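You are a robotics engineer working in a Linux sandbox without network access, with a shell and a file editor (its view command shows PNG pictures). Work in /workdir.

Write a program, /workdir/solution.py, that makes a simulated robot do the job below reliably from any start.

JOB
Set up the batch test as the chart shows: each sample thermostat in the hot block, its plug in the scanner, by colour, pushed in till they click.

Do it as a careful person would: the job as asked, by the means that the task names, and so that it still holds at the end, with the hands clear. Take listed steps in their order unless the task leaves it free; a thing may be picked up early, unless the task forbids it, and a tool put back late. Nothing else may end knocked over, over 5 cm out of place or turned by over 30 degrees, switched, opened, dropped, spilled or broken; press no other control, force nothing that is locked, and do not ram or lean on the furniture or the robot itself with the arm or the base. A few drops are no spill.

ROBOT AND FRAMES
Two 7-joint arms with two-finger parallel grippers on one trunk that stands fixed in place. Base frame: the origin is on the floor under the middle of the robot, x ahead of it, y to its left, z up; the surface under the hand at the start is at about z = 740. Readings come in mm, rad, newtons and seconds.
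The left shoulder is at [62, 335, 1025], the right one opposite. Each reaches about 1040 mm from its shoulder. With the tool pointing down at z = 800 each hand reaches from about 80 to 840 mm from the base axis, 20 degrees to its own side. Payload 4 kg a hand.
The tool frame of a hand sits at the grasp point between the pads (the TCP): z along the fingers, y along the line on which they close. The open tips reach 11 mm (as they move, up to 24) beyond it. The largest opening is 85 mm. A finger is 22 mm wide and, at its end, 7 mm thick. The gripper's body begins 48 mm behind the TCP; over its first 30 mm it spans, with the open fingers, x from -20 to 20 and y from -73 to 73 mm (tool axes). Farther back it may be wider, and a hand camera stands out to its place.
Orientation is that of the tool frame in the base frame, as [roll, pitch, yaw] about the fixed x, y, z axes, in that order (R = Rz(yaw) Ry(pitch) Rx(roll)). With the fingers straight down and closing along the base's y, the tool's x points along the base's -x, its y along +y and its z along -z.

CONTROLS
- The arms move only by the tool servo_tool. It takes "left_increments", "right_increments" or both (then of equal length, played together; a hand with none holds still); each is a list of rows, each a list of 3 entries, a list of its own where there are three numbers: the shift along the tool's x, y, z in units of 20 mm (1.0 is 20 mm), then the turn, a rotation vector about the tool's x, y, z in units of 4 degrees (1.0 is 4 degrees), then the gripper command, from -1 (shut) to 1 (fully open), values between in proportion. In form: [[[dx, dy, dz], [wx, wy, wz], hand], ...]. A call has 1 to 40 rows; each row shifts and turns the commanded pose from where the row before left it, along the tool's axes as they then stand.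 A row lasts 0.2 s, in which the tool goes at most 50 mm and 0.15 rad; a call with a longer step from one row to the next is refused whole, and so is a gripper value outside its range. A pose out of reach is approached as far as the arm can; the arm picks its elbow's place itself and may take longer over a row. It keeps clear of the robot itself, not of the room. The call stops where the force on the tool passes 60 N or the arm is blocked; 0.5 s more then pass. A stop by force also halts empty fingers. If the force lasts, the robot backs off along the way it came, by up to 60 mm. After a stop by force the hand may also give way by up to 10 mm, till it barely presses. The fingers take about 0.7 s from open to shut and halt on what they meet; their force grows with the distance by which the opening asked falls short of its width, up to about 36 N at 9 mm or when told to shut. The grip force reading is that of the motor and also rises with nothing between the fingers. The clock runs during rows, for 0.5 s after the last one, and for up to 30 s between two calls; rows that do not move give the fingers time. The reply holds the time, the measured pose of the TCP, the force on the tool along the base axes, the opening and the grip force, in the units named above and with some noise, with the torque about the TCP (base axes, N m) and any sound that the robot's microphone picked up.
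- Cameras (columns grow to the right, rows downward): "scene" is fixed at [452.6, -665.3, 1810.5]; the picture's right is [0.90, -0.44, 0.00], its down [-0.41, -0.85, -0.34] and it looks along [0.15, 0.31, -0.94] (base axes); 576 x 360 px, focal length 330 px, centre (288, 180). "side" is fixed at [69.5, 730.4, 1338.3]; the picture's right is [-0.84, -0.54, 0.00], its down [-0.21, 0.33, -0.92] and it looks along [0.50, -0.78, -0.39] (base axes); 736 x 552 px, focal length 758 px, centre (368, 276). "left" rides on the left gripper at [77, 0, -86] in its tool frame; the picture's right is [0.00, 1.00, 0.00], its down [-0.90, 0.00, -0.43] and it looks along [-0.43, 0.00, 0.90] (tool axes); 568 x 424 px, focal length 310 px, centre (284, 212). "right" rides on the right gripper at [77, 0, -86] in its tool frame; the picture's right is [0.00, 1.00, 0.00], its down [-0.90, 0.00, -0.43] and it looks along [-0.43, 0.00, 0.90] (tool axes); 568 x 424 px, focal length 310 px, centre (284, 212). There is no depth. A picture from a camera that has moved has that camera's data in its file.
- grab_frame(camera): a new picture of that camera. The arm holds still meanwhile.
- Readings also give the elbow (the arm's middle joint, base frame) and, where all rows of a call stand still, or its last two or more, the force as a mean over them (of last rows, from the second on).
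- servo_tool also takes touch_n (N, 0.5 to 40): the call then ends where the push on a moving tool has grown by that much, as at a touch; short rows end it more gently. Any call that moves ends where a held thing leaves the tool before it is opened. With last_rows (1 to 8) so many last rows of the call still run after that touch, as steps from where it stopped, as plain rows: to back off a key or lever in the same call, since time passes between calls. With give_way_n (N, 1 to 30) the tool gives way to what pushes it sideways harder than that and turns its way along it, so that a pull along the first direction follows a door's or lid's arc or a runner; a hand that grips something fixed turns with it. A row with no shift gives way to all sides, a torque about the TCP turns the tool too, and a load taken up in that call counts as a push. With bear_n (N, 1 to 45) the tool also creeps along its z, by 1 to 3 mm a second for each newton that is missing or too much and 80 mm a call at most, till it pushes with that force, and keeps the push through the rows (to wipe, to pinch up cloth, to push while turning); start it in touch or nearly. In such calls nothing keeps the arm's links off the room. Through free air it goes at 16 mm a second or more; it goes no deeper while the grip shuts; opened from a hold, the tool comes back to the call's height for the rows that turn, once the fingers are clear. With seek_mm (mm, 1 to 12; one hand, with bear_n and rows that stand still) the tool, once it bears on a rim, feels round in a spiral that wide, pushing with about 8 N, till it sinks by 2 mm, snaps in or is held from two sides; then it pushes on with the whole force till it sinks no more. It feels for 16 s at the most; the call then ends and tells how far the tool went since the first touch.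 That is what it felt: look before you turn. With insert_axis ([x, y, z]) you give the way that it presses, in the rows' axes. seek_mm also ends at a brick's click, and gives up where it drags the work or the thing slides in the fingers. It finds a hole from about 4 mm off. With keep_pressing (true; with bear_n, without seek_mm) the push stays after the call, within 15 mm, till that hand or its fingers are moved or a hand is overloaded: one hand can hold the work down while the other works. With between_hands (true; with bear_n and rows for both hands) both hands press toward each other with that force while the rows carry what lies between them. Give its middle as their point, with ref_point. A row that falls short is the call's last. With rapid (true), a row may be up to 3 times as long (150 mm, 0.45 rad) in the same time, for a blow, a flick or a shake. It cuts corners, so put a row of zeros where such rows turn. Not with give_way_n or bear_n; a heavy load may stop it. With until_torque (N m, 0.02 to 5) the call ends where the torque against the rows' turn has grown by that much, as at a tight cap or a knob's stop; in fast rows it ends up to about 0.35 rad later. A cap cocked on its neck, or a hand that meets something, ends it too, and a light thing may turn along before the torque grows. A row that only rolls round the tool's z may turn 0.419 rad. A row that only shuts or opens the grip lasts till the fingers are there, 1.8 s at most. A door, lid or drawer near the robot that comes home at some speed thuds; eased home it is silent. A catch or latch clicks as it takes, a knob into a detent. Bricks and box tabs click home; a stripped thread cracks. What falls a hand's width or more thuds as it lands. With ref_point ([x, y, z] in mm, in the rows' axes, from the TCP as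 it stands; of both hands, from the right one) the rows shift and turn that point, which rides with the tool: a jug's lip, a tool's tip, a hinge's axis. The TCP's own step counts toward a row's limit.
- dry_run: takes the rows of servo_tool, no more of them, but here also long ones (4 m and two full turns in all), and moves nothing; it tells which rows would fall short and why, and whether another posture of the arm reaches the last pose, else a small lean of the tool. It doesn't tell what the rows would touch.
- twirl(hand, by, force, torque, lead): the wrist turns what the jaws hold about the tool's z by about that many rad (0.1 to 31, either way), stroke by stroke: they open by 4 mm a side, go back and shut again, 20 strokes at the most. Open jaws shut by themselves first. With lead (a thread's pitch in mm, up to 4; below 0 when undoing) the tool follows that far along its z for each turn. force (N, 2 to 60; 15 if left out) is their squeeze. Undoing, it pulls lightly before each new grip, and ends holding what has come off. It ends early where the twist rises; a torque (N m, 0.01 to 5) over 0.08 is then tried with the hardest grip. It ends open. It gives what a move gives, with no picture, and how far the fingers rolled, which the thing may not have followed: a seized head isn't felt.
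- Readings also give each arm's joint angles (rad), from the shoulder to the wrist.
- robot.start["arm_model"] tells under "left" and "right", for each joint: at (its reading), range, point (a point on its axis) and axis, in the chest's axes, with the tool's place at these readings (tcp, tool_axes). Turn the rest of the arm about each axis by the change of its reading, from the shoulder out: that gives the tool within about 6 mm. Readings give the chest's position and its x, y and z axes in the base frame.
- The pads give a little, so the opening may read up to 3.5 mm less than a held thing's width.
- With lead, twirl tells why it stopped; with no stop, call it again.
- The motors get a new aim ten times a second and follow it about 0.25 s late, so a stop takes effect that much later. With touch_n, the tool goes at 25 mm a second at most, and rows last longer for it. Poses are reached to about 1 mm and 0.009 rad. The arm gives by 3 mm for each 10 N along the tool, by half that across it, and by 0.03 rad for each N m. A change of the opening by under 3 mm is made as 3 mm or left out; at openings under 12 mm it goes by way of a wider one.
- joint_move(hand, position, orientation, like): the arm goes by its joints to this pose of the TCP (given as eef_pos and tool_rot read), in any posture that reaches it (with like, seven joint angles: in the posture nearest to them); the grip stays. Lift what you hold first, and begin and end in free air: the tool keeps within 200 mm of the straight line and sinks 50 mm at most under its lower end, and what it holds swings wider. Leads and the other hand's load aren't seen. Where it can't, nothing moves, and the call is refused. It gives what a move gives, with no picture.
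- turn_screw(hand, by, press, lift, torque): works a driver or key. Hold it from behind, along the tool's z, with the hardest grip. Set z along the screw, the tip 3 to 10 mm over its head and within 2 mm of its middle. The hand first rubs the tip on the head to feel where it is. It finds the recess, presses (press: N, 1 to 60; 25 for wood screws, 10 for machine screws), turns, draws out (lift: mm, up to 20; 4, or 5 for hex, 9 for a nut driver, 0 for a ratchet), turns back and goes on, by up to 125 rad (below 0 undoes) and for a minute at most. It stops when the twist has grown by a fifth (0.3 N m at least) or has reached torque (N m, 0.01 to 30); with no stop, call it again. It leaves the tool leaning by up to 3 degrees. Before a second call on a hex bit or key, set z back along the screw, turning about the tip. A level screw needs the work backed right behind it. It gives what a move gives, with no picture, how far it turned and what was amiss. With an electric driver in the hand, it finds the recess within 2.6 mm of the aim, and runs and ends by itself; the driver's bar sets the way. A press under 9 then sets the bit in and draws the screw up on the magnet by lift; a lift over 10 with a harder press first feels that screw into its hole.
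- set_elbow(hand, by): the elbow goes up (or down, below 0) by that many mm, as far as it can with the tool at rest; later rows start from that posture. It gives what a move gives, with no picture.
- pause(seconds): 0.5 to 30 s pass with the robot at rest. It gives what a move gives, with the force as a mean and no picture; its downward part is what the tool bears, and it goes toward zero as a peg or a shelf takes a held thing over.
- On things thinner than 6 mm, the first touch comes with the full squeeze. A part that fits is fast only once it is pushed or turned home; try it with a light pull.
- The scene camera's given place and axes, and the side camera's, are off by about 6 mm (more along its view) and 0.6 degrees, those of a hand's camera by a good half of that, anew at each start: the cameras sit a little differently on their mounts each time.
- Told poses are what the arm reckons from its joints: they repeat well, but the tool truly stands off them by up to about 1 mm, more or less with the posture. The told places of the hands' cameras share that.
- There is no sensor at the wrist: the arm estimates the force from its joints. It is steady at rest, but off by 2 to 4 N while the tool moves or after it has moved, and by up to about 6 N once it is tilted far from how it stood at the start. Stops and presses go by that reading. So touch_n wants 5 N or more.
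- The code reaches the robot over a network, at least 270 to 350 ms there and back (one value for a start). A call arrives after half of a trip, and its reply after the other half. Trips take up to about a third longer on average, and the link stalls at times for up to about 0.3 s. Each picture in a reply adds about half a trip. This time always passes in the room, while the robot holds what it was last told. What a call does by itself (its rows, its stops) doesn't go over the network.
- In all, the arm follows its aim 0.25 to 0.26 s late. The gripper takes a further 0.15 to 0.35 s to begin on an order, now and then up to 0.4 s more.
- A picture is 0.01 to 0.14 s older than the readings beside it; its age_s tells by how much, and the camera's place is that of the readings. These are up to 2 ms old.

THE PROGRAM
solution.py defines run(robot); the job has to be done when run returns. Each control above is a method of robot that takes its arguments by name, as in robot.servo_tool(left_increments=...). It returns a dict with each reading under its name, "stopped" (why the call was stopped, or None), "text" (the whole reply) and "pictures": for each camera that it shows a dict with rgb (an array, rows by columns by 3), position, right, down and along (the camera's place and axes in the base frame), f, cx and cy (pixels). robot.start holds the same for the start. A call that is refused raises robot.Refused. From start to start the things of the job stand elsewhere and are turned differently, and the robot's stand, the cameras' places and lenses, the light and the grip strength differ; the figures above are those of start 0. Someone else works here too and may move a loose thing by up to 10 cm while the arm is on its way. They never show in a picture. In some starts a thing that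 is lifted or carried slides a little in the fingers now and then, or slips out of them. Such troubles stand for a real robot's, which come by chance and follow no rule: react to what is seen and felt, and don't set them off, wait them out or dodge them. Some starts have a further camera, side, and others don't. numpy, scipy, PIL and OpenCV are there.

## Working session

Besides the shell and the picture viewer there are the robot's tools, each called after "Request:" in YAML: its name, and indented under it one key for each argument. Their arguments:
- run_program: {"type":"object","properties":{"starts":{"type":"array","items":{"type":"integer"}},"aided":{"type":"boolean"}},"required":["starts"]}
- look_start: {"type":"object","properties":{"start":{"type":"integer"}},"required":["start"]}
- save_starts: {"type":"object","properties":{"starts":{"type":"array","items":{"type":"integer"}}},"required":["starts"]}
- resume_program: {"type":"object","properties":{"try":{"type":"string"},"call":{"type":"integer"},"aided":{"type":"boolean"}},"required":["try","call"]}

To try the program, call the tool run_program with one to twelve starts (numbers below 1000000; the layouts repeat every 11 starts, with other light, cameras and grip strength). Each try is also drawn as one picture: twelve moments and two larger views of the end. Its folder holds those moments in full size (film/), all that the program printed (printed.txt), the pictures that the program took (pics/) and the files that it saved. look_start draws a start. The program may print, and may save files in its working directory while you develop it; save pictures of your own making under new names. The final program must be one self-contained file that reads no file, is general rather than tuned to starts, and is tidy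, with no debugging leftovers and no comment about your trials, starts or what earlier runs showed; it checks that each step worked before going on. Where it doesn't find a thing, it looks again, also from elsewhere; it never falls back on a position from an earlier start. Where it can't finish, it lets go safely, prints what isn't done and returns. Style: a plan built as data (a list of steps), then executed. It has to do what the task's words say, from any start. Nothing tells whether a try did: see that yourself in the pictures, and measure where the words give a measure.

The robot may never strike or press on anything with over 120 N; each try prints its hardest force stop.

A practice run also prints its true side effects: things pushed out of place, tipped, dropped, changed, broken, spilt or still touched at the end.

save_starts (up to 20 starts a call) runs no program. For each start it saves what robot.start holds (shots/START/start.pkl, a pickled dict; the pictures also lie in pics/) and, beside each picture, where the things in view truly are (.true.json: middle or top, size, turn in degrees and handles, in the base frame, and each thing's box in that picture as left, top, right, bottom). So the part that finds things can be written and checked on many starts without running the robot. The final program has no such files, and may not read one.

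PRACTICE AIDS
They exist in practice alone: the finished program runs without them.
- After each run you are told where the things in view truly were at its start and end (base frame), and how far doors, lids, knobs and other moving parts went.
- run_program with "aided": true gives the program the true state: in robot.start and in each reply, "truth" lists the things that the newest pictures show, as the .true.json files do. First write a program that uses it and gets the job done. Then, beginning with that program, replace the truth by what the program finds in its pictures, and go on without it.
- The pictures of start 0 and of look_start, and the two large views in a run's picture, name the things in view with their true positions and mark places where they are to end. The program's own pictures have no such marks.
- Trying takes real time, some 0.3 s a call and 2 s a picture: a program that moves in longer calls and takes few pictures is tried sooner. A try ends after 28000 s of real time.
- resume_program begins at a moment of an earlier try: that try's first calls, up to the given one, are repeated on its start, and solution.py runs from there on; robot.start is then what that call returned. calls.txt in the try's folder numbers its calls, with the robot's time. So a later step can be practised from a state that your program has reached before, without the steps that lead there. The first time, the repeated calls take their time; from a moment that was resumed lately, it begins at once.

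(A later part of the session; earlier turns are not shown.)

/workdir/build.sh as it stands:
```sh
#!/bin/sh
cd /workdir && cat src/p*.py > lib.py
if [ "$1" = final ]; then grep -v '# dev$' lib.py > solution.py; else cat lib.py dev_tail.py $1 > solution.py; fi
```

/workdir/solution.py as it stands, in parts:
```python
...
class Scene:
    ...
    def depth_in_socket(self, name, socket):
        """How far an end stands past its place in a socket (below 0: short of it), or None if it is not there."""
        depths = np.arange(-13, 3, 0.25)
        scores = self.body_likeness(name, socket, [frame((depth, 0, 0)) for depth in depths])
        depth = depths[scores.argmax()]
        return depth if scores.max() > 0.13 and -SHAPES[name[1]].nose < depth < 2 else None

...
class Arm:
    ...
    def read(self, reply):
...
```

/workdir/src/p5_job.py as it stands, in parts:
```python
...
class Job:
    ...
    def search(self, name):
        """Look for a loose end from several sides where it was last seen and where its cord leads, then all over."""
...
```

```bash
cd /workdir && sed -n 1640,1990p solution.py
```

```text
            seen = self.look_at(bench.point(grip.held, -10), 200, ANY_SIDE + (1.8, -1.8), [move.hand])
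        if by_cord:
            cord = bench.cords([name[0]])
            gap = nearest(point, cord)
            if gap > 12:
                return None
            change = bench.place(cord[np.abs(cord - point) < gap + 2].mean()) @ inverse(bench.place(point))
        elif name in seen:
            change = seen[name].pose @ inverse(was.pose)
            if (abs(bench.point(seen[name].pose, -PIVOT) - bench.point(was.pose, -PIVOT)) > 12
                    or abs(yaw_of(change)) > 0.25 or (fussy and seen[name].on_edge != was.on_edge)):
                return None
        else:
            bench.lose(name)
            self.search(name)
            return None
        grip = grip._replace(tool=change @ grip.tool, held=change @ grip.held)
        if fussy and bench.clutter(bench.things_near(point, name, by_cord), grip) > clutter + 2:
            return None
        return move._replace(grip=grip) if bench.hand_room([grip.tool], grip.opening) > 2 else None

    def line_up(self, name):
        """Choose the next move for an end and hover over it, once a look has confirmed it."""
        self.search(name)
        for attempt in range(6):
            move = self.bench.move_by_cord(name, self.hands()) if attempt == 4 else None    # the end shows too poorly
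            move = move or self.bench.next_move(name, self.hands(), self.tried[name])
            if move is None:
                raise Trouble("no hand can get at it" if name in self.bench.ends else "it is nowhere to be seen")
            move = self.confirm(move, fussy=attempt < 3)
            if move is not None:
                hover = shifted(move.grip.tool, (0, 0, HOVER))
                arm = self.arms[move.hand]
                if distance_between(arm.aim, hover) > 20 or angle_between(arm.aim, hover) > 0.3:
                    self.travel(move.hand, hover)
                way = [move.grip.tool] + carried(move.grip, move.route.poses)
                if not arm.can_follow(way):
                    self.swing_over(arm, hover)
                if arm.can_follow(way):
                    return move
                self.tried[name].append(move.action)
        raise Trouble("it does not stay in sight and in reach")

    def come_down(self, arm, tool, leeway=3.5):
        """Lower the fingers to a pose, by touch for the last part of the way."""
        stopped = arm.move(shifted(tool, (0, 0, 16)), step=15)
        for _ in range(3):
            if not stopped and distance_between(arm.pose, tool) > 1.3:
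                arm.aim = arm.pose
                stopped = arm.move(tool, step=4, touch_n=8)
        if arm.pose[2, 3] > tool[2, 3] + leeway:
            raise Trouble("the fingers met something on the way down")

    def shut_on(self, arm, grip):
        arm.set_opening(grip.opening)
        self.come_down(arm, grip.tool)
        arm.set_opening(0)

    def rest_on(self, arm, grip):
        arm.set_opening(0)
        self.come_down(arm, grip.tool, leeway=10)

    def pinch(self, arm, grip):
        """Shut the fingers on a cord.  One that sinks into the pads may cling to them, so it is taken anew."""
        self.shut_on(arm, grip)
        for along in (5, -5):
            if arm.opening < 0.6:
                arm.set_opening(16)
                self.come_down(arm, shifted(grip.tool, along * grip.held[:3, 0]))
                arm.set_opening(0)

    def let_go(self, arm, opening):
        """Open the fingers and draw them back and up."""
        arm.set_opening(opening)
        back = arm.aim @ frame((0, 0, -15))
        if arm.move(back, shifted(back, (0, 0, 60)), step=10, touch_n=9):
            self.get_clear(arm)

    def relay(self, move, take, least, most, force=10):
        """Take hold, see that the opening is between two limits, follow the route with at most a force, and let go."""
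        arm = self.arms[move.hand]
        try:
            take(arm, move.grip)
            higher = max(arm.pose[2, 3] - move.grip.tool[2, 3] - SLIDING_PRESS, 0)         # it may lie on a cord
            way = [shifted(pose, (0, 0, higher)) for pose in carried(move.grip, move.route.poses)]
            if not least <= arm.opening < most:
                raise Trouble(f"the fingers shut to {arm.opening:.1f} mm")
            stopped = arm.move(*way[:-1], step=10, touch_n=force)
            if stopped and arm.pose[2, 3] > way[-2][2, 3] + 30:            # it is hauled as high as the cord allows
                stopped = arm.move(way[-2], step=10, touch_n=force)
            arm.move(shifted(arm.aim, (0, 0, way[-1][2, 3] - arm.aim[2, 3])) if stopped else way[-1], step=5, touch_n=7)
            if not stopped:
                self.bench.foresee(move.name, move.route.chain)
        finally:
            self.let_go(arm, max(arm.opening + 12, 16))
            self.get_clear(arm)
            self.look_at(move.route.chain[2], 280)
        if stopped:
            raise Trouble(f"moving it to a better place: {stopped}")

    def draw(self, move):
        """Pinch the cord and pull it, so that the end trails to a free place."""
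        self.relay(move, self.pinch, -np.inf, 7)

    def slide(self, move):
        """Press the shut fingers lightly on an end and take it along the bench to a free place."""
        self.relay(move, self.rest_on, -np.inf, 7, force=22)

    def shift(self, move):
        """Lift an end a little by its body and lay it in a free place."""
        self.relay(move, self.shut_on, 8, move.grip.width + 3)

    def pick_up(self, arm, name, grip):
        """Grip an end by its body.  Returns the grip as it came out."""
        self.shut_on(arm, grip)
        if not -2.7 < arm.opening - SHAPES[name[1]].width < 1.5:
            raise Trouble(f"the fingers shut to {arm.opening:.1f} mm on it")
        aside = (inverse(arm.pose) @ grip.held)[1, 3]
        return grip._replace(tool=shifted(arm.pose, aside * arm.pose[:3, 1]))

    def carry(self, arm, name, grip, poses):
        """Lead a held end through poses, then look whether it has slid.  Returns the grip as it is now."""
        pull = min(SNAG_FORCE + 5 * (self.tried[name].count("take_home") - 1), 23)
        for part in (poses[:1], poses[1:]):
            stopped = arm.move(*carried(grip, part), step=20, turn=0.1, touch_n=pull)
            if stopped or arm.opening < 6:
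                raise Trouble(f"carrying it: {stopped or 'it slipped out'}")
        scene = Scene(arm.picture().correct(self.mounts[arm.hand]), self.bench.panels["thermostat"])
        slip = scene.slip(name, arm.pose @ inverse(grip.tool) @ grip.held)
        return grip._replace(held=grip.held @ slip)

    def press(self, arm, socket, home, rim=None):
        """Push toward the tool's pose home in short steps: one past the click, or till it goes no farther.

        The arm bends under the push, so each step steers the tool back.  With an end in its fingers, which may meet
        the rim short of a depth, the tool gives way sideways; from behind it keeps to the socket's axis.
        Returns how far past home the end got (below 0: short of it), and whether it bore against something."""
        axes, rocking, wanted = socket[:3, :3], itertools.cycle(ROCKING), home
        stuck = past_click = False
        for _ in range(24):
            depth, force = (inverse(socket) @ arm.pose @ inverse(home) @ socket)[0, 3], axes.T @ arm.force
            stuck |= -force[0] > STUCK_FORCE
            astray = (axes.T @ (arm.pose[:3, 3] - wanted[:3, 3]))[1:]
            if rim and np.linalg.norm(astray) > 4.4 and not arm.clicked:
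                arm.move(arm.pose, step=5, loaded=True)
                raise Trouble("it turned away in the fingers")
            if past_click or depth > 3 or -force[0] > (RIM_FORCE if rim and depth < rim else PUSH_LIMIT):
                break
            past_click, before = arm.clicked, wanted
            rock = stuck and not past_click
            if rock:
                wanted = leaning(socket, *next(rocking)) @ home
            aside = np.sign(force[1:]) * np.maximum(np.abs(force[1:]) - 2, 0) / 5 if rim else -0.8 * astray
            step = axes @ (1.3 if rock else 3, *np.clip(aside, -1.5, 1.5)) + wanted[:3, 3] - before[:3, 3]
            arm.move(frame(arm.aim[:3, 3] + step, wanted[:3, :3] @ arm.pose[:3, :3].T @ arm.aim[:3, :3]),
                     step=2, turn=0.035, loaded=True)
        arm.move(arm.pose, step=5, loaded=True)
        return depth, stuck or -force[0] > RIM_FORCE

    def insert(self, arm, name, grip):
        """Push the held end into its socket.  A nose that meets the rim is drawn back and tried a little aside."""
        socket, nose = self.bench.socket(name), SHAPES[name[1]].nose
        arm.clicked = False
        for aside, higher, *lean in PECKS:
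            home, = carried(grip, [socket @ frame((0, aside, higher))])
            home = leaning(socket @ frame((nose, aside, higher)), *lean) @ home
            stopped = arm.move(shifted(home, -(nose + APPROACH_GAP) * socket[:3, 0]), step=10)
            if stopped:
                raise Trouble(f"bringing it before its socket: {stopped}")
            arm.move(shifted(home, -(nose + 2) * socket[:3, 0]), step=3)
            arm.move(shifted(home, -(nose - 4) * socket[:3, 0]), step=2, loaded=True)
            depth, bore = self.press(arm, socket, home, 2.5 - nose)
            if arm.clicked or (depth > 2.5 - nose and bore):
                return
            if depth > 2.5 - nose:
                raise Trouble("it gave way in the fingers")
        raise Trouble("its nose did not find the socket")

    def put_down(self, arm, grip):
        """Lay whatever the fingers hold on the bench, away from the panels and back toward where it came from."""
        pose = arm.pose @ inverse(grip.tool) @ grip.held
        point, height = self.bench.point(pose), pose[2, 3] - BENCH_HEIGHT
        if arm.opening > 6 and height > 15:
            if abs(point - self.bench.point(grip.held)) < 70:
                pose, point = grip.held, self.bench.point(grip.held)
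            elif point.real < 15:
                point += 1j * np.clip((self.bench.point(grip.held) - point).imag, -50, 50)
                point = complex(-120, point.imag) if off_boxes(point + 90) != point + 90 else point
            above = self.bench.place(point, height, self.bench.heading(pose))
            arm.move(*carried(grip, [above]), step=15, touch_n=SNAG_FORCE)
            arm.move(shifted(arm.aim, (0, 0, 7 - height)), step=5, touch_n=7)
        return self.bench.point(arm.pose)

    def take_home(self, move):
        """Carry an end to its socket and push it in."""
        arm, name, grip = self.arms[move.hand], move.name, move.grip
        try:
            grip = self.pick_up(arm, name, grip)
            grip = self.carry(arm, name, grip, move.route.poses[:-1])
            self.insert(arm, name, grip)
        except (Trouble, self.robot.Refused):
            point = self.put_down(arm, grip)
            self.let_go(arm, max(arm.opening + 8, grip.opening))
            del self.bench.ends[name]
            self.get_clear(arm)
            if self.depth(name) is not None:                   # it has stayed in its socket
                self.bench.ends.pop(name, None)
                self.bench.plugged.add(name)
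            self.look_at(point, 280)
            raise
        if arm.clicked:
            self.clicked.add(name)
        self.let_go(arm, SHAPES[name[1]].width + 10)
        del self.bench.ends[name]
        self.bench.plugged.add(name)
        self.bench.foresee(name, move.route.chain)

    def push_from_behind(self, name, depth):
        """Shut the fingers round the boot of an end that stands in its socket, and push on the back of its body.

        The flatter the fingers lie, the harder the wrist can push.  Returns whether they met the end."""
        socket, shape = self.bench.socket(name), SHAPES[name[1]]
        for tilt, hand in itertools.product(np.radians((50, 40, 30, 20)), self.hands()):
            home = fingers_at(socket, -shape.length, -1 - 22 * np.sin(tilt), tilt, 6)
            start = shifted(home, (depth - 2.5) * socket[:3, 0])
            if in_reach(hand, [shifted(start, (0, 0, HOVER)), start, shifted(home, 15 * socket[:3, 0])]):
                break
        else:
            raise Trouble("no hand can get behind it")
        self.calibrate(hand)
        arm = self.travel(hand, shifted(start, (0, 0, HOVER)))
        arm.clicked = False
        try:
            arm.set_opening(26)
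            arm.move(shifted(start, (0, 0, 25)), step=15)
            arm.brace_wrist()
            self.come_down(arm, start, leeway=2)
            arm.set_opening(4)
            _, bore = self.press(arm, socket, home)
        finally:
            self.let_go(arm, 24)
        if arm.clicked:
            self.clicked.add(name)
        return bore or arm.clicked

    # ------------------------------------------------------------------ the steps for a lead

    def perform(self, move):
        self.tried[move.name].append(move.action)
        getattr(self, move.action)(move)

    def connect(self, colour):
        """Size up a lead; returns the steps for the end that is to go next, and for the rest of the lead."""
        bench, again, self.next_lead = self.bench, [Step("connect", (colour,))], colour
        names = [(colour, kind) for kind in KINDS if (colour, kind) not in self.begun]
        for name in names:
            self.search(name)
        if all(bench.pose_of((colour, kind)) is None for kind in KINDS):
            raise Trouble("the lead is nowhere to be seen")
        self.examine(names[0])
        pins = {name: bench.pinning(name) for name in names}
        unpinned = [name for name in names if not pins[name]]
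        if any(pins.values()) and self.waits[colour] < (1 if unpinned else 2):         # the lead on top goes first
            self.waits[colour] += 1
            self.next_lead = min(set().union(*pins.values()))
            return again
        for name in names if len(names) > 1 else ():
            move = bench.next_move(name, self.hands(), self.tried[name])
            if move is not None and move.action in ("slide", "draw") and self.tried[name].count("free") < 4:
                self.tried[name].append("free")
                return [Step("free", (name,))] + again
        name = min(unpinned or names, key=lambda name: bench.awkwardness(name, self.hands()))
        self.begun.add(name)
        return [Step("plug_in", (name,))] + again * (len(names) > 1)

    def free(self, name):
        """Bring an end within grasp while the other one is still loose, if a closer look bears out the need."""
        move = self.line_up(name)
        if move.action in DETOURS:
            self.perform(move)

    def plug_in(self, name):
        """Get one end into its socket, so that it is heard to click and seen to be home."""
        for _ in range(4):
            if name not in self.bench.plugged:
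                self.perform(self.line_up(name))
        if name not in self.bench.plugged:
            raise Trouble("it could not be brought to where a hand can take it")
        for pushes in range(3):
            depth, heard = self.depth(name), name in self.clicked
            if depth is not None and (heard or pushes) and depth > SEATED - 0.5 * pushes * heard:
                self.done.add(name)
                return
            if depth is None or (pushes < 2 and not self.push_from_behind(name, depth)):
                self.bench.plugged.remove(name)
                self.clicked.discard(name)
                raise Trouble("it did not stay in its socket")
        raise Trouble("it does not go home")

    def inspect(self, rounds):
        """See that every end is home.  While rounds are left, returns the steps that put that right and look again."""
        for kind in KINDS:
            for colour, depth in self.depths(kind, COLOURS).items():
                name = colour, kind
                if name in self.done and (depth is None or depth < (SEATED if rounds > 1 else SEATED - 0.5)):
                    self.done.remove(name)
        repairs = [Step("plug_in", (name,)) for name in NAMES if name not in self.done]
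        return repairs + [Step("inspect", (rounds - 1,))] if repairs and rounds else []


# ----------------------------------------------------------------------------- the plan

Step = namedtuple("Step", "action arguments failures", defaults=((), 0))
ATTEMPTS = 3               # of a step that meets trouble
REPAIR_ROUNDS = 3


def make_plan():
    return ([Step("find_boxes"), Step("survey")]
            + [Step("connect", (colour,)) for colour in COLOURS]
            + [Step("inspect", (REPAIR_ROUNDS,)), Step("stand_clear")])


def take_next(plan, job):
    """The next step.  The leads may be connected in any order, so the one that suits best goes first."""
    leads = list(itertools.takewhile(lambda step: step.action == "connect", plan))
    leads = [step for step in leads if step.arguments == (job.next_lead,)] or leads
    step = (leads or plan)[0]
    if len(leads) > 1:
        step = min(leads, key=lambda lead: job.bench.untimeliness(*lead.arguments))
    plan.remove(step)
    return step


def run(robot):
    job, plan = Job(robot), make_plan()
    while plan:
        step = take_next(plan, job)
        try:
            plan[:0] = getattr(job, step.action)(*step.arguments) or []
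        except (Trouble, robot.Refused) as trouble:
            print(" ".join([step.action, *map(str, np.ravel(step.arguments))]) + f": {trouble}")
            if step.failures + 1 < ATTEMPTS:
                plan.insert(0, step._replace(failures=step.failures + 1))
            elif step.action == "find_boxes":
                plan = plan[-1:]
    missing = [" ".join(name) for name in NAMES if name not in job.done]
    print("Not done: " + ", ".join(missing) if missing else "All twelve ends are plugged in.")
```

```bash
cd /workdir && grep -n "depths = {colour" -A3 src/p5_job.py && python - <<'E'
import ast,re,collections
src=open('solution.py').read()
t=ast.parse(src)
words=collections.Counter(re.findall(r'[A-Za-z_][A-Za-z_0-9]*',src))
for n in ast.walk(t):
    if isinstance(n,(ast.FunctionDef,ast.ClassDef)) and words[n.name]<2: print('unused def',n.name)
for n in t.body:
    if isinstance(n,ast.Assign):
        for x in ast.walk(n.targets[0]):
            if isinstance(x,ast.Name) and words[x.id]<2: print('unused const',x.id)
    if isinstance(n,(ast.Import,ast.ImportFrom)):
        for a in n.names:
            if words[a.asname or a.name]<2: print('unused import',a.name)
for f in ast.walk(t):
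    if isinstance(f,ast.FunctionDef):
        st={x.id for x in ast.walk(f) if isinstance(x,ast.Name) and isinstance(x.ctx,ast.Store)}|{a.arg for a in f.args.args}
        ld={x.id for x in ast.walk(f) if isinstance(x,ast.Name) and isinstance(x.ctx,ast.Load)}
        u=st-ld-{'_','self'}
        if u: print(f.name,'unused',u)
attrs=collections.Counter((x.attr,type(x.ctx).__name__) for x in ast.walk(t) if isinstance(x,ast.Attribute))
for (a,c) in list(attrs):
    if c=='Store' and not attrs[(a,'Load')]: print('attr never read',a)
print([l for l in src.splitlines() if re.search(r'open\(|print\(|imwrite|truth|pickle|trial|start \d',l)])
E
```

```text
222:        depths = {colour: scene.depth_in_socket((colour, kind), socket) for colour, socket in sockets.items()}
223-        print(" depths", kind, depths)  # dev
224-        return depths
225-
['            print(" ".join([step.action, *map(str, np.ravel(step.arguments))]) + f": {trouble}")', '    print("Not done: " + ", ".join(missing) if missing else "All twelve ends are plugged in.")']
```

```bash
cd /workdir && python - <<'E'
p='src/p5_job.py'
s=open(p).read()
old='''        depths = {colour: scene.depth_in_socket((colour, kind), socket) for colour, socket in sockets.items()}
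        print(" depths", kind, depths)  # dev
        return depths
'''
new='''        print(" depths", kind, {c: scene.depth_in_socket((c, kind), s) for c, s in sockets.items()})  # dev
        return {colour: scene.depth_in_socket((colour, kind), socket) for colour, socket in sockets.items()}
'''
assert old in s
open(p,'w').write(s.replace(old,new))
E
./build.sh final && python -c "import solution; print('ok')" && cp solution.py solution_final_v9.py && md5sum solution.py && grep -c "dev" solution.py
```

```text
ok
3d6c3cf9e0b0bcd9b7c90d64d1c977c7  solution.py
0
```

Request:
run_program:
  starts: [99,100,101,102,103,104,105,106,107,108,109]

```text
start 99: the program ran to its end; ended at 841 s after 441 calls; force stops 0; side effects: none; picture: runs/042_start99/film.png
truly, at the start (base frame, mm): red test lead middle [530.0, 29.0, 741.0]; red sample thermostat middle [646.0, 3.0, 745.0], turned -113.0 degrees; red test plug middle [627.0, -36.0, 745.0], turned -113.0 degrees; orange test lead middle [686.0, -289.0, 742.0]; orange sample thermostat middle [691.0, -63.0, 745.0], turned -1.0 degrees; orange test plug middle [679.0, -515.0, 745.0], turned 178.0 degrees; yellow test lead middle [705.0, -2.0, 742.0]; yellow sample thermostat middle [819.0, 13.0, 745.0], turned -93.0 degrees; yellow test plug middle [815.0, -30.0, 745.0], turned -93.0 degrees; green test lead middle [597.0, -808.0, 742.0]; green sample thermostat middle [674.0, -718.0, 745.0], turned -51.0 degrees; green test plug middle [700.0, -754.0, 745.0], turned -52.0 degrees; blue test lead middle [584.0, -337.0, 742.0]; blue sample thermostat middle [569.0, -111.0, 745.0], turned 4.0 degrees; blue test plug middle [599.0, -562.0, 745.0], turned -176.0 degrees; white test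 lead middle [564.0, -648.0, 742.0]
truly, at the end (base frame, mm): red test lead middle [659.0, -241.0, 764.0]; red sample thermostat middle [720.0, -90.0, 785.0], turned -89.0 degrees; red test plug middle [718.0, -380.0, 785.0], turned -90.0 degrees; orange test lead middle [668.0, -281.0, 753.0]; orange sample thermostat middle [720.0, -132.0, 785.0], turned -90.0 degrees; orange test plug middle [718.0, -418.0, 785.0], turned -90.0 degrees; yellow test lead middle [663.0, -324.0, 767.0]; yellow sample thermostat middle [720.0, -174.0, 785.0], turned -90.0 degrees; yellow test plug middle [718.0, -456.0, 785.0], turned -90.0 degrees; green test lead middle [640.0, -359.0, 760.0]; green sample thermostat middle [720.0, -216.0, 785.0], turned -91.0 degrees; green test plug middle [718.0, -494.0, 785.0], turned -90.0 degrees; blue test lead middle [633.0, -378.0, 754.0]; blue sample thermostat middle [720.0, -258.0, 785.0], turned -90.0 degrees; blue test plug middle [718.0, -532.0, 785.0], turned -90.0 degrees; white test lead middle [644.0, -436.0, 756.0]
All twelve ends are plugged in.

start 100: the program ran to its end; ended at 957 s after 464 calls; force stops 0; side effects: none; picture: runs/042_start100/film.png
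truly, at the start (base frame, mm): red test lead middle [515.0, 223.0, 740.0]; red sample thermostat middle [633.0, 240.0, 745.0], turned -92.0 degrees; red test plug middle [629.0, 197.0, 745.0], turned -92.0 degrees; orange test lead middle [688.0, -82.0, 742.0]; orange sample thermostat middle [681.0, 144.0, 745.0], turned 2.0 degrees; orange test plug middle [694.0, -307.0, 745.0], turned -178.0 degrees; yellow test lead middle [559.0, 350.0, 742.0]; yellow sample thermostat middle [673.0, 361.0, 745.0], turned -95.0 degrees; yellow test plug middle [667.0, 317.0, 745.0], turned -95.0 degrees; green test lead middle [646.0, -565.0, 742.0]; green sample thermostat middle [723.0, -475.0, 745.0], turned -51.0 degrees; green test plug middle [749.0, -510.0, 745.0], turned -51.0 degrees; blue test lead middle [591.0, -74.0, 742.0]; blue sample thermostat middle [625.0, 150.0, 745.0], turned -9.0 degrees; blue test plug middle [556.0, -297.0, 745.0], turned 171.0 degrees; white test lead middle [665.0, -428.0, 742.0]
truly, at the end (base frame, mm): red test lead middle [644.0, 15.0, 757.0]; red sample thermostat middle [720.0, 160.0, 785.0], turned -91.0 degrees; red test plug middle [718.0, -130.0, 785.0], turned -90.0 degrees; orange test lead middle [669.0, -34.0, 754.0]; orange sample thermostat middle [720.0, 118.0, 785.0], turned -91.0 degrees; orange test plug middle [718.0, -168.0, 785.0], turned -90.0 degrees; yellow test lead middle [660.0, -68.0, 764.0]; yellow sample thermostat middle [720.0, 75.0, 785.0], turned -90.0 degrees; yellow test plug middle [717.0, -206.0, 785.0], turned -89.0 degrees; green test lead middle [663.0, -102.0, 762.0]; green sample thermostat middle [720.0, 34.0, 785.0], turned -90.0 degrees; green test plug middle [718.0, -244.0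, 785.0], turned -90.0 degrees; blue test lead middle [637.0, -125.0, 753.0]; blue sample thermostat middle [720.0, -8.0, 785.0], turned -90.0 degrees; blue test plug middle [718.0, -282.0, 785.0], turned -90.0 degrees; white test lead middle [662.0, -184.0, 761.0]
All twelve ends are plugged in.

start 101: the program ran to its end; ended at 879 s after 449 calls; force stops 1, the hardest at 60 N; side effects: none; picture: runs/042_start101/film.png
truly, at the start (base frame, mm): red test lead middle [589.0, -193.0, 742.0]; red sample thermostat middle [686.0, -262.0, 745.0], turned -136.0 degrees; red test plug middle [652.0, -291.0, 745.0], turned -136.0 degrees; orange test lead middle [402.0, -517.0, 742.0]; orange sample thermostat middle [582.0, -381.0, 745.0], turned -53.0 degrees; orange test plug middle [221.0, -653.0, 745.0], turned 127.0 degrees; yellow test lead middle [700.0, -199.0, 742.0]; yellow sample thermostat middle [762.0, -285.0, 745.0], turned -139.0 degrees; yellow test plug middle [727.0, -312.0, 745.0], turned -139.0 degrees; green test lead middle [47.0, -772.0, 742.0]; green sample thermostat middle [166.0, -774.0, 745.0], turned -101.0 degrees; green test plug middle [155.0, -816.0, 745.0], turned -102.0 degrees; blue test lead middle [387.0, -401.0, 742.0]; blue sample thermostat middle [520.0, -218.0, 745.0], turned -36.0 degrees; blue test plug middle [254.0, -583.0, 745.0], turned 144.0 degrees; white test lead middle [247.0, -796.0, 742.0]
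truly, at the end (base frame, mm): red test lead middle [520.0, -426.0, 767.0]; red sample thermostat middle [658.0, -361.0, 785.0], turned -135.0 degrees; red test plug middle [451.0, -564.0, 785.0], turned -135.0 degrees; orange test lead middle [507.0, -450.0, 754.0]; orange sample thermostat middle [628.0, -390.0, 785.0], turned -137.0 degrees; orange test plug middle [424.0, -591.0, 785.0], turned -134.0 degrees; yellow test lead middle [465.0, -489.0, 764.0]; yellow sample thermostat middle [598.0, -420.0, 785.0], turned -134.0 degrees; yellow test plug middle [397.0, -618.0, 785.0], turned -135.0 degrees; green test lead middle [436.0, -509.0, 768.0]; green sample thermostat middle [569.0, -449.0, 785.0], turned -135.0 degrees; green test plug middle [370.0, -645.0, 785.0], turned -135.0 degrees; blue test lead middle [396.0, -503.0, 752.0]; blue sample thermostat middle [539.0, -479.0, 785.0], turned -135.0 degrees; blue test plug middle [343.0, -671.0, 784.0], turned -135.0 degrees; white test lead middle [380.0, -571.0, 763.0]
All twelve ends are plugged in.

start 102: the program ran to its end; ended at 1094 s after 568 calls; force stops 0; side effects: none; picture: runs/042_start102/film.png
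truly, at the start (base frame, mm): red test lead middle [802.0, -247.0, 742.0]; red sample thermostat middle [892.0, -329.0, 745.0], turned -153.0 degrees; red test plug middle [852.0, -347.0, 745.0], turned -153.0 degrees; orange test lead middle [491.0, -441.0, 742.0]; orange sample thermostat middle [648.0, -279.0, 745.0], turned -44.0 degrees; orange test plug middle [333.0, -603.0, 745.0], turned 136.0 degrees; yellow test lead middle [765.0, -139.0, 742.0]; yellow sample thermostat middle [843.0, -223.0, 745.0], turned -148.0 degrees; yellow test plug middle [805.0, -245.0, 745.0], turned -148.0 degrees; green test lead middle [208.0, -795.0, 742.0]; green sample thermostat middle [321.0, -832.0, 745.0], turned -118.0 degrees; green test plug middle [298.0, -869.0, 745.0], turned -118.0 degrees; blue test lead middle [435.0, -386.0, 742.0]; blue sample thermostat middle [610.0, -242.0, 745.0], turned -50.0 degrees; blue test plug middle [261.0, -529.0, 745.0], turned 129.0 degrees; white test lead middle [287.0, -652.0, 742.0]
truly, at the end (base frame, mm): red test lead middle [588.0, -353.0, 776.0]; red sample thermostat middle [727.0, -290.0, 785.0], turned -133.0 degrees; red test plug middle [522.0, -493.0, 785.0], turned -136.0 degrees; orange test lead middle [551.0, -397.0, 753.0]; orange sample thermostat middle [699.0, -319.0, 785.0], turned -135.0 degrees; orange test plug middle [495.0, -520.0, 785.0], turned -135.0 degrees; yellow test lead middle [517.0, -396.0, 758.0]; yellow sample thermostat middle [669.0, -349.0, 785.0], turned -135.0 degrees; yellow test plug middle [468.0, -547.0, 785.0], turned -135.0 degrees; green test lead middle [497.0, -431.0, 764.0]; green sample thermostat middle [639.0, -379.0, 785.0], turned -135.0 degrees; green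 test plug middle [441.0, -574.0, 785.0], turned -135.0 degrees; blue test lead middle [457.0, -434.0, 752.0]; blue sample thermostat middle [610.0, -408.0, 785.0], turned -136.0 degrees; blue test plug middle [414.0, -601.0, 785.0], turned -135.0 degrees; white test lead middle [448.0, -494.0, 765.0]
All twelve ends are plugged in.

start 103: the program ran to its end; ended at 1088 s after 549 calls; force stops 0; side effects: none; picture: runs/042_start103/film.png
truly, at the start (base frame, mm): red test lead middle [732.0, 305.0, 742.0]; red sample thermostat middle [830.0, 346.0, 745.0], turned -58.0 degrees; red test plug middle [852.0, 308.0, 745.0], turned -58.0 degrees; orange test lead middle [645.0, 6.0, 742.0]; orange sample thermostat middle [634.0, 228.0, 745.0], turned 0.0 degrees; orange test plug middle [660.0, -217.0, 745.0], turned -177.0 degrees; yellow test lead middle [624.0, 479.0, 742.0]; yellow sample thermostat middle [739.0, 477.0, 745.0], turned -102.0 degrees; yellow test plug middle [728.0, 435.0, 745.0], turned -102.0 degrees; green test lead middle [595.0, -422.0, 742.0]; green sample thermostat middle [706.0, -382.0, 745.0], turned -81.0 degrees; green test plug middle [711.0, -425.0, 745.0], turned -81.0 degrees; blue test lead middle [639.0, 7.0, 742.0]; blue sample thermostat middle [684.0, 229.0, 745.0], turned -12.0 degrees; blue test plug middle [591.0, -213.0, 745.0], turned 168.0 degrees; white test lead middle [663.0, -303.0, 742.0]
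truly, at the end (base frame, mm): red test lead middle [672.0, 115.0, 764.0]; red sample thermostat middle [720.0, 259.0, 785.0], turned -90.0 degrees; red test plug middle [718.0, -30.0, 785.0], turned -90.0 degrees; orange test lead middle [656.0, 56.0, 758.0]; orange sample thermostat middle [720.0, 217.0, 785.0], turned -90.0 degrees; orange test plug middle [718.0, -68.0, 785.0], turned -90.0 degrees; yellow test lead middle [662.0, 33.0, 763.0]; yellow sample thermostat middle [720.0, 176.0, 785.0], turned -90.0 degrees; yellow test plug middle [718.0, -106.0, 785.0], turned -90.0 degrees; green test lead middle [665.0, -3.0, 760.0]; green sample thermostat middle [720.0, 134.0, 785.0], turned -90.0 degrees; green test plug middle [718.0, -144.0, 785.0], turned -90.0 degrees; blue test lead middle [662.0, -13.0, 754.0]; blue sample thermostat middle [720.0, 92.0, 785.0], turned -90.0 degrees; blue test plug middle [718.0, -182.0, 785.0], turned -90.0 degrees; white test lead middle [665.0, -83.0, 760.0]
All twelve ends are plugged in.

start 104: the program ran to its end; ended at 917 s after 453 calls; force stops 0; side effects: none; picture: runs/042_start104/film.png
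truly, at the start (base frame, mm): red test lead middle [539.0, -195.0, 740.0]; red sample thermostat middle [643.0, -251.0, 746.0], turned -129.0 degrees; red test plug middle [615.0, -284.0, 745.0], turned -129.0 degrees; orange test lead middle [403.0, -466.0, 742.0]; orange sample thermostat middle [560.0, -304.0, 745.0], turned -44.0 degrees; orange test plug middle [246.0, -629.0, 745.0], turned 136.0 degrees; yellow test lead middle [723.0, -300.0, 742.0]; yellow sample thermostat middle [828.0, -347.0, 745.0], turned -125.0 degrees; yellow test plug middle [801.0, -382.0, 745.0], turned -125.0 degrees; green test lead middle [229.0, -821.0, 742.0]; green sample thermostat middle [318.0, -899.0, 745.0], turned -142.0 degrees; green test plug middle [282.0, -924.0, 745.0], turned -142.0 degrees; blue test lead middle [360.0, -446.0, 742.0]; blue sample thermostat middle [507.0, -273.0, 745.0], turned -40.0 degrees; blue test plug middle [214.0, -618.0, 745.0], turned 140.0 degrees; white test lead middle [185.0, -646.0, 742.0]
truly, at the end (base frame, mm): red test lead middle [498.0, -409.0, 758.0]; red sample thermostat middle [658.0, -360.0, 785.0], turned -135.0 degrees; red test plug middle [451.0, -564.0, 785.0], turned -135.0 degrees; orange test lead middle [464.0, -457.0, 754.0]; orange sample thermostat middle [628.0, -390.0, 785.0], turned -137.0 degrees; orange test plug middle [424.0, -591.0, 785.0], turned -135.0 degrees; yellow test lead middle [460.0, -480.0, 769.0]; yellow sample thermostat middle [598.0, -420.0, 785.0], turned -134.0 degrees; yellow test plug middle [397.0, -618.0, 785.0], turned -134.0 degrees; green test lead middle [426.0, -509.0, 770.0]; green sample thermostat middle [569.0, -450.0, 785.0], turned -135.0 degrees; green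 test plug middle [370.0, -644.0, 785.0], turned -136.0 degrees; blue test lead middle [386.0, -504.0, 753.0]; blue sample thermostat middle [539.0, -479.0, 785.0], turned -137.0 degrees; blue test plug middle [343.0, -672.0, 785.0], turned -135.0 degrees; white test lead middle [354.0, -556.0, 761.0]
All twelve ends are plugged in.

start 105: the program ran to its end; ended at 923 s after 478 calls; force stops 0; side effects: none; picture: runs/042_start105/film.png
truly, at the start (base frame, mm): red test lead middle [714.0, 287.0, 742.0]; red sample thermostat middle [808.0, 359.0, 745.0], turned -64.0 degrees; red test plug middle [826.0, 319.0, 745.0], turned -64.0 degrees; orange test lead middle [627.0, -80.0, 742.0]; orange sample thermostat middle [618.0, 146.0, 745.0], turned 2.0 degrees; orange test plug middle [636.0, -305.0, 745.0], turned -178.0 degrees; yellow test lead middle [642.0, 267.0, 742.0]; yellow sample thermostat middle [725.0, 347.0, 745.0], turned -57.0 degrees; yellow test plug middle [747.0, 309.0, 745.0], turned -57.0 degrees; green test lead middle [672.0, -429.0, 742.0]; green sample thermostat middle [787.0, -408.0, 745.0], turned -125.0 degrees; green test plug middle [760.0, -443.0, 745.0], turned -125.0 degrees; blue test lead middle [556.0, -74.0, 742.0]; blue sample thermostat middle [569.0, 152.0, 745.0], turned -3.0 degrees; blue test plug middle [544.0, -299.0, 745.0], turned 177.0 degrees; white test lead middle [624.0, -359.0, 742.0]
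truly, at the end (base frame, mm): red test lead middle [673.0, 66.0, 767.0]; red sample thermostat middle [720.0, 210.0, 785.0], turned -90.0 degrees; red test plug middle [718.0, -80.0, 785.0], turned -90.0 degrees; orange test lead middle [673.0, 11.0, 754.0]; orange sample thermostat middle [720.0, 168.0, 785.0], turned -90.0 degrees; orange test plug middle [718.0, -118.0, 785.0], turned -90.0 degrees; yellow test lead middle [673.0, -19.0, 759.0]; yellow sample thermostat middle [720.0, 126.0, 785.0], turned -90.0 degrees; yellow test plug middle [718.0, -156.0, 785.0], turned -90.0 degrees; green test lead middle [658.0, -57.0, 763.0]; green sample thermostat middle [720.0, 84.0, 785.0], turned -90.0 degrees; green test plug middle [718.0, -194.0, 785.0], turned -90.0 degrees; blue test lead middle [628.0, -87.0, 752.0]; blue sample thermostat middle [720.0, 42.0, 785.0], turned -90.0 degrees; blue test plug middle [718.0, -232.0, 785.0], turned -90.0 degrees; white test lead middle [664.0, -133.0, 762.0]
All twelve ends are plugged in.

start 106: the program ran to its end; ended at 888 s after 482 calls; force stops 0; side effects: none; picture: runs/042_start106/film.png
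truly, at the start (base frame, mm): red test lead middle [583.0, 283.0, 749.0]; red sample thermostat middle [672.0, 303.0, 745.0], turned -76.0 degrees; red test plug middle [681.0, 260.0, 745.0], turned -76.0 degrees; orange test lead middle [609.0, -53.0, 742.0]; orange sample thermostat middle [611.0, 173.0, 745.0], turned 0.0 degrees; orange test plug middle [607.0, -278.0, 745.0], turned 179.0 degrees; yellow test lead middle [500.0, 254.0, 737.0]; yellow sample thermostat middle [608.0, 292.0, 745.0], turned -81.0 degrees; yellow test plug middle [612.0, 248.0, 745.0], turned -81.0 degrees; green test lead middle [769.0, -347.0, 742.0]; green sample thermostat middle [883.0, -378.0, 745.0], turned -116.0 degrees; green test plug middle [862.0, -416.0, 745.0], turned -116.0 degrees; blue test lead middle [540.0, -70.0, 742.0]; blue sample thermostat middle [555.0, 156.0, 745.0], turned -4.0 degrees; blue test plug middle [524.0, -295.0, 745.0], turned 176.0 degrees; white test lead middle [663.0, -459.0, 742.0]
truly, at the end (base frame, mm): red test lead middle [657.0, 64.0, 756.0]; red sample thermostat middle [720.0, 209.0, 785.0], turned -90.0 degrees; red test plug middle [718.0, -80.0, 785.0], turned -90.0 degrees; orange test lead middle [670.0, 22.0, 754.0]; orange sample thermostat middle [720.0, 168.0, 785.0], turned -90.0 degrees; orange test plug middle [718.0, -118.0, 785.0], turned -90.0 degrees; yellow test lead middle [665.0, -17.0, 759.0]; yellow sample thermostat middle [720.0, 125.0, 785.0], turned -90.0 degrees; yellow test plug middle [718.0, -156.0, 785.0], turned -90.0 degrees; green test lead middle [664.0, -60.0, 761.0]; green sample thermostat middle [720.0, 84.0, 785.0], turned -90.0 degrees; green test plug middle [718.0, -194.0,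 785.0], turned -90.0 degrees; blue test lead middle [628.0, -90.0, 752.0]; blue sample thermostat middle [720.0, 42.0, 785.0], turned -90.0 degrees; blue test plug middle [717.0, -232.0, 785.0], turned -90.0 degrees; white test lead middle [660.0, -132.0, 764.0]
All twelve ends are plugged in.

start 107: the program ran to its end; ended at 1009 s after 497 calls; force stops 0; side effects: none; picture: runs/042_start107/film.png
truly, at the start (base frame, mm): red test lead middle [741.0, -212.0, 742.0]; red sample thermostat middle [842.0, -258.0, 745.0], turned -110.0 degrees; red test plug middle [825.0, -298.0, 745.0], turned -110.0 degrees; orange test lead middle [484.0, -419.0, 742.0]; orange sample thermostat middle [652.0, -271.0, 745.0], turned -46.0 degrees; orange test plug middle [330.0, -584.0, 745.0], turned 132.0 degrees; yellow test lead middle [946.0, -138.0, 742.0]; yellow sample thermostat middle [982.0, -247.0, 745.0], turned -172.0 degrees; yellow test plug middle [939.0, -251.0, 745.0], turned -172.0 degrees; green test lead middle [160.0, -622.0, 742.0]; green sample thermostat middle [258.0, -689.0, 745.0], turned -135.0 degrees; green test plug middle [226.0, -718.0, 745.0], turned -135.0 degrees; blue test lead middle [533.0, -371.0, 742.0]; blue sample thermostat middle [659.0, -185.0, 745.0], turned -35.0 degrees; blue test plug middle [408.0, -557.0, 745.0], turned 146.0 degrees; white test lead middle [275.0, -582.0, 742.0]
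truly, at the end (base frame, mm): red test lead middle [571.0, -339.0, 756.0]; red sample thermostat middle [728.0, -290.0, 785.0], turned -135.0 degrees; red test plug middle [522.0, -493.0, 785.0], turned -135.0 degrees; orange test lead middle [538.0, -390.0, 756.0]; orange sample thermostat middle [699.0, -319.0, 785.0], turned -136.0 degrees; orange test plug middle [495.0, -520.0, 785.0], turned -135.0 degrees; yellow test lead middle [525.0, -410.0, 770.0]; yellow sample thermostat middle [669.0, -349.0, 785.0], turned -135.0 degrees; yellow test plug middle [468.0, -547.0, 785.0], turned -135.0 degrees; green test lead middle [506.0, -438.0, 772.0]; green sample thermostat middle [639.0, -379.0, 785.0], turned -135.0 degrees; green test plug middle [441.0, -574.0, 785.0], turned -135.0 degrees; blue test lead middle [471.0, -432.0, 754.0]; blue sample thermostat middle [610.0, -408.0, 785.0], turned -137.0 degrees; blue test plug middle [414.0, -601.0, 785.0], turned -135.0 degrees; white test lead middle [449.0, -494.0, 769.0]
plug_in white thermostat: moving it to a better place: stopped in row 9 (right hand): the force on the tool changed by as much as was asked; the commanded pose now lies on the row's line, as far along as the tool got
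All twelve ends are plugged in.

start 108: the program ran to its end; ended at 761 s after 419 calls; force stops 0; side effects: none; picture: runs/042_start108/film.png
truly, at the start (base frame, mm): red test lead middle [665.0, 351.0, 742.0]; red sample thermostat middle [783.0, 366.0, 745.0], turned -93.0 degrees; red test plug middle [778.0, 322.0, 745.0], turned -93.0 degrees; orange test lead middle [653.0, 62.0, 742.0]; orange sample thermostat middle [654.0, 288.0, 745.0], turned 0.0 degrees; orange test plug middle [651.0, -164.0, 745.0], turned 180.0 degrees; yellow test lead middle [578.0, 397.0, 742.0]; yellow sample thermostat middle [659.0, 479.0, 745.0], turned -56.0 degrees; yellow test plug middle [682.0, 441.0, 745.0], turned -56.0 degrees; green test lead middle [536.0, -381.0, 742.0]; green sample thermostat middle [655.0, -382.0, 745.0], turned -100.0 degrees; green test plug middle [643.0, -425.0, 745.0], turned -99.0 degrees; blue test lead middle [578.0, 14.0, 742.0]; blue sample thermostat middle [573.0, 240.0, 745.0], turned 1.0 degrees; blue test plug middle [582.0, -211.0, 745.0], turned -179.0 degrees; white test lead middle [526.0, -338.0, 742.0]
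truly, at the end (base frame, mm): red test lead middle [666.0, 113.0, 769.0]; red sample thermostat middle [720.0, 260.0, 785.0], turned -90.0 degrees; red test plug middle [717.0, -31.0, 785.0], turned -88.0 degrees; orange test lead middle [635.0, 67.0, 752.0]; orange sample thermostat middle [720.0, 218.0, 785.0], turned -90.0 degrees; orange test plug middle [718.0, -68.0, 785.0], turned -90.0 degrees; yellow test lead middle [659.0, 32.0, 766.0]; yellow sample thermostat middle [720.0, 176.0, 785.0], turned -90.0 degrees; yellow test plug middle [718.0, -106.0, 785.0], turned -90.0 degrees; green test lead middle [662.0, -3.0, 763.0]; green sample thermostat middle [720.0, 134.0, 785.0], turned -90.0 degrees; green test plug middle [718.0, -144.0, 785.0], turned -90.0 degrees; blue test lead middle [635.0, -27.0, 754.0]; blue sample thermostat middle [720.0, 92.0, 785.0], turned -91.0 degrees; blue test plug middle [718.0, -182.0, 785.0], turned -90.0 degrees; white test lead middle [643.0, -91.0, 758.0]
All twelve ends are plugged in.

start 109: the program ran to its end; ended at 1722 s after 1034 calls; force stops 0; side effects: none; picture: runs/042_start109/film.png
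truly, at the start (base frame, mm): red test lead middle [757.0, 309.0, 742.0]; red sample thermostat middle [875.0, 324.0, 745.0], turned -93.0 degrees; red test plug middle [870.0, 280.0, 745.0], turned -94.0 degrees; orange test lead middle [618.0, -9.0, 742.0]; orange sample thermostat middle [611.0, 217.0, 745.0], turned 2.0 degrees; orange test plug middle [626.0, -235.0, 745.0], turned -178.0 degrees; yellow test lead middle [605.0, 427.0, 742.0]; yellow sample thermostat middle [720.0, 425.0, 745.0], turned -102.0 degrees; yellow test plug middle [709.0, 383.0, 745.0], turned -102.0 degrees; green test lead middle [570.0, -379.0, 742.0]; green sample thermostat middle [679.0, -425.0, 745.0], turned -124.0 degrees; green test plug middle [653.0, -461.0, 745.0], turned -124.0 degrees; blue test lead middle [593.0, -85.0, 742.0]; blue sample thermostat middle [577.0, 141.0, 745.0], turned 4.0 degrees; blue test plug middle [609.0, -310.0, 745.0], turned -176.0 degrees; white test lead middle [666.0, -309.0, 742.0]
truly, at the end (base frame, mm): red test lead middle [676.0, 71.0, 775.0]; red sample thermostat middle [720.0, 210.0, 785.0], turned -90.0 degrees; red test plug middle [717.0, -80.0, 786.0], turned -90.0 degrees; orange test lead middle [642.0, 12.0, 752.0]; orange sample thermostat middle [720.0, 168.0, 785.0], turned -90.0 degrees; orange test plug middle [718.0, -118.0, 785.0], turned -90.0 degrees; yellow test lead middle [665.0, -16.0, 766.0]; yellow sample thermostat middle [720.0, 126.0, 785.0], turned -90.0 degrees; yellow test plug middle [717.0, -156.0, 785.0], turned -90.0 degrees; green test lead middle [668.0, -53.0, 765.0]; green sample thermostat middle [720.0, 84.0, 785.0], turned -90.0 degrees; green test plug middle [717.0, -194.0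, 785.0], turned -90.0 degrees; blue test lead middle [630.0, -85.0, 753.0]; blue sample thermostat middle [720.0, 42.0, 785.0], turned -91.0 degrees; blue test plug middle [717.0, -233.0, 785.0], turned -88.0 degrees; white test lead middle [661.0, -138.0, 767.0]
plug_in white thermostat: no hand can get at it
plug_in white thermostat: no hand can get at it
plug_in white thermostat: no hand can get at it
plug_in red plug: its nose did not find the socket
plug_in red plug: its nose did not find the socket
plug_in red plug: its nose did not find the socket
All twelve ends are plugged in.
```

View /workdir/runs/042_start109/film.png

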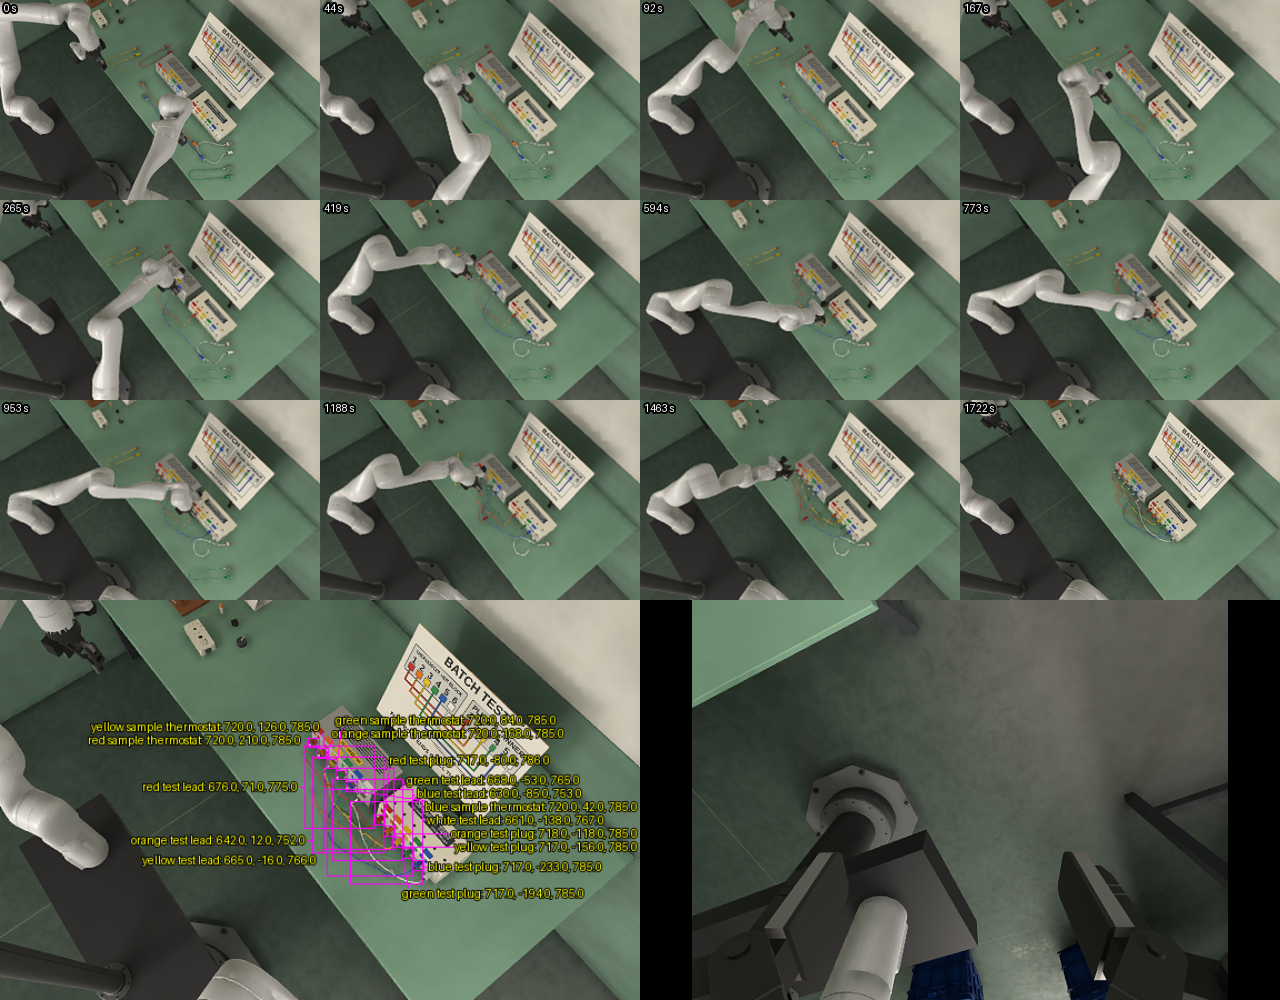

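```bash
cd /workdir && ls runs/042_start109 | head; ls runs/042_start109/pics | grep png | wc -l; ls runs/042_start109/pics | grep png | tail -8; head -c 1500 runs/042_start101/calls.txt; echo; grep -n -i -E "stop|60 N" runs/042_start101/calls.txt | cut -c1-260 | head -30
```

```text
calls.txt
film
film.png
pics
printed.txt
solution.py
116
872_left.png
875_left.png
911_left.png
914_left.png
945_left.png
948_left.png
951_left.png
961_left.png
1 6.3 s joint_move
2 15.7 s joint_move
3 16.1 s grab_frame
4 16.7 s grab_frame
5 18.0 s dry_run
6 20.3 s servo_tool
7 20.8 s grab_frame
8 21.3 s dry_run
9 26.8 s servo_tool
10 27.1 s grab_frame
11 27.7 s dry_run
12 30.3 s servo_tool
13 30.7 s grab_frame
14 31.3 s dry_run
15 34.4 s servo_tool
16 34.8 s grab_frame
17 35.4 s dry_run
18 38.0 s servo_tool
19 38.4 s grab_frame
20 39.6 s dry_run
21 42.5 s servo_tool
22 42.9 s grab_frame
23 43.9 s dry_run
24 49.2 s servo_tool
25 49.6 s grab_frame
26 50.7 s dry_run
27 53.4 s servo_tool
28 53.8 s grab_frame
29 54.9 s dry_run
30 57.3 s servo_tool
31 57.7 s grab_frame
32 58.7 s dry_run
33 64.0 s servo_tool
34 64.4 s grab_frame
35 65.3 s dry_run
36 67.7 s servo_tool
37 68.1 s grab_frame
38 70.8 s dry_run
39 75.6 s servo_tool
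40 76.0 s grab_frame
41 76.8 s dry_run
42 77.2 s dry_run
43 79.2 s servo_tool
44 81.1 s servo_tool
45 82.8 s servo_tool
46 84.3 s servo_tool
47 87.5 s servo_tool
48 96.7 s servo_tool
49 97.2 s grab_frame
50 99.2 s servo_tool
51 100.5 s servo_tool
52 102.2 s servo_tool
53 103.6 s servo_tool
54 105.0 s servo_tool
55 106.5 s servo_tool
56 107.9 s servo_tool
57 109.2 s servo_tool
58 110.5 s servo_tool
59 112.0 s servo_tool
60 113.6 s servo_tool
61 117.5 s servo_tool
62 117.8 s dry_run
63 119.6 s servo_tool
64 120.0 s grab_frame
65 121.0 s dry_run
66 124.6 s servo_tool
67 125.0 s grab_frame
68 126.1 s dry_run
69 126.5 s dry_run
70 128.2 s servo_tool
71 130.1 s servo_tool
72 131.8 s servo_tool
73 134.0 s servo_tool
74 137.3
```

```bash
cd /workdir && md5sum solution.py solution_final_v9.py runs/042_start109/solution.py && python - <<'E'
import glob,os,cv2,numpy as np
rows=[]
for s in range(99,110):
    d=f'runs/042_start{s}/pics'
    fs=sorted(glob.glob(d+'/*.png'),key=lambda f:int(os.path.basename(f).split('_')[0]))
    print(s,len(fs),[os.path.basename(f) for f in fs[-3:]])
    ims=[]
    for f in fs[-2:]:
        im=cv2.imread(f); im=cv2.resize(im,(568,424))[40:330]
        im=im.copy(); cv2.putText(im,f'{s} {os.path.basename(f)}',(4,16),0,0.55,(0,255,255),2); ims.append(im)
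    rows.append(np.hstack(ims))
for k in range(3):
    cv2.imwrite(f'/tmp/final_{k}.png',np.vstack(rows[4*k:4*k+4]))
E
awk '{print NF}' runs/042_start101/calls.txt | sort | uniq -c; cat runs/042_start101/printed.txt
```

```text
3d6c3cf9e0b0bcd9b7c90d64d1c977c7  solution.py
3d6c3cf9e0b0bcd9b7c90d64d1c977c7  solution_final_v9.py
3d6c3cf9e0b0bcd9b7c90d64d1c977c7  runs/042_start109/solution.py
99 71 ['483_right.png', '486_right.png', '489_right.png']
100 74 ['507_right.png', '510_right.png', '513_right.png']
101 69 ['493_right.png', '496_right.png', '499_right.png']
102 88 ['615_right.png', '618_right.png', '621_right.png']
103 89 ['596_left.png', '599_left.png', '602_left.png']
104 73 ['493_right.png', '496_right.png', '499_right.png']
105 76 ['520_right.png', '523_right.png', '526_right.png']
106 83 ['525_right.png', '528_right.png', '531_right.png']
107 77 ['541_right.png', '544_right.png', '547_right.png']
108 70 ['459_left.png', '462_left.png', '465_left.png']
109 116 ['1090_right.png', '1094_right.png', '1097_right.png']
    449 4
All twelve ends are plugged in.
```

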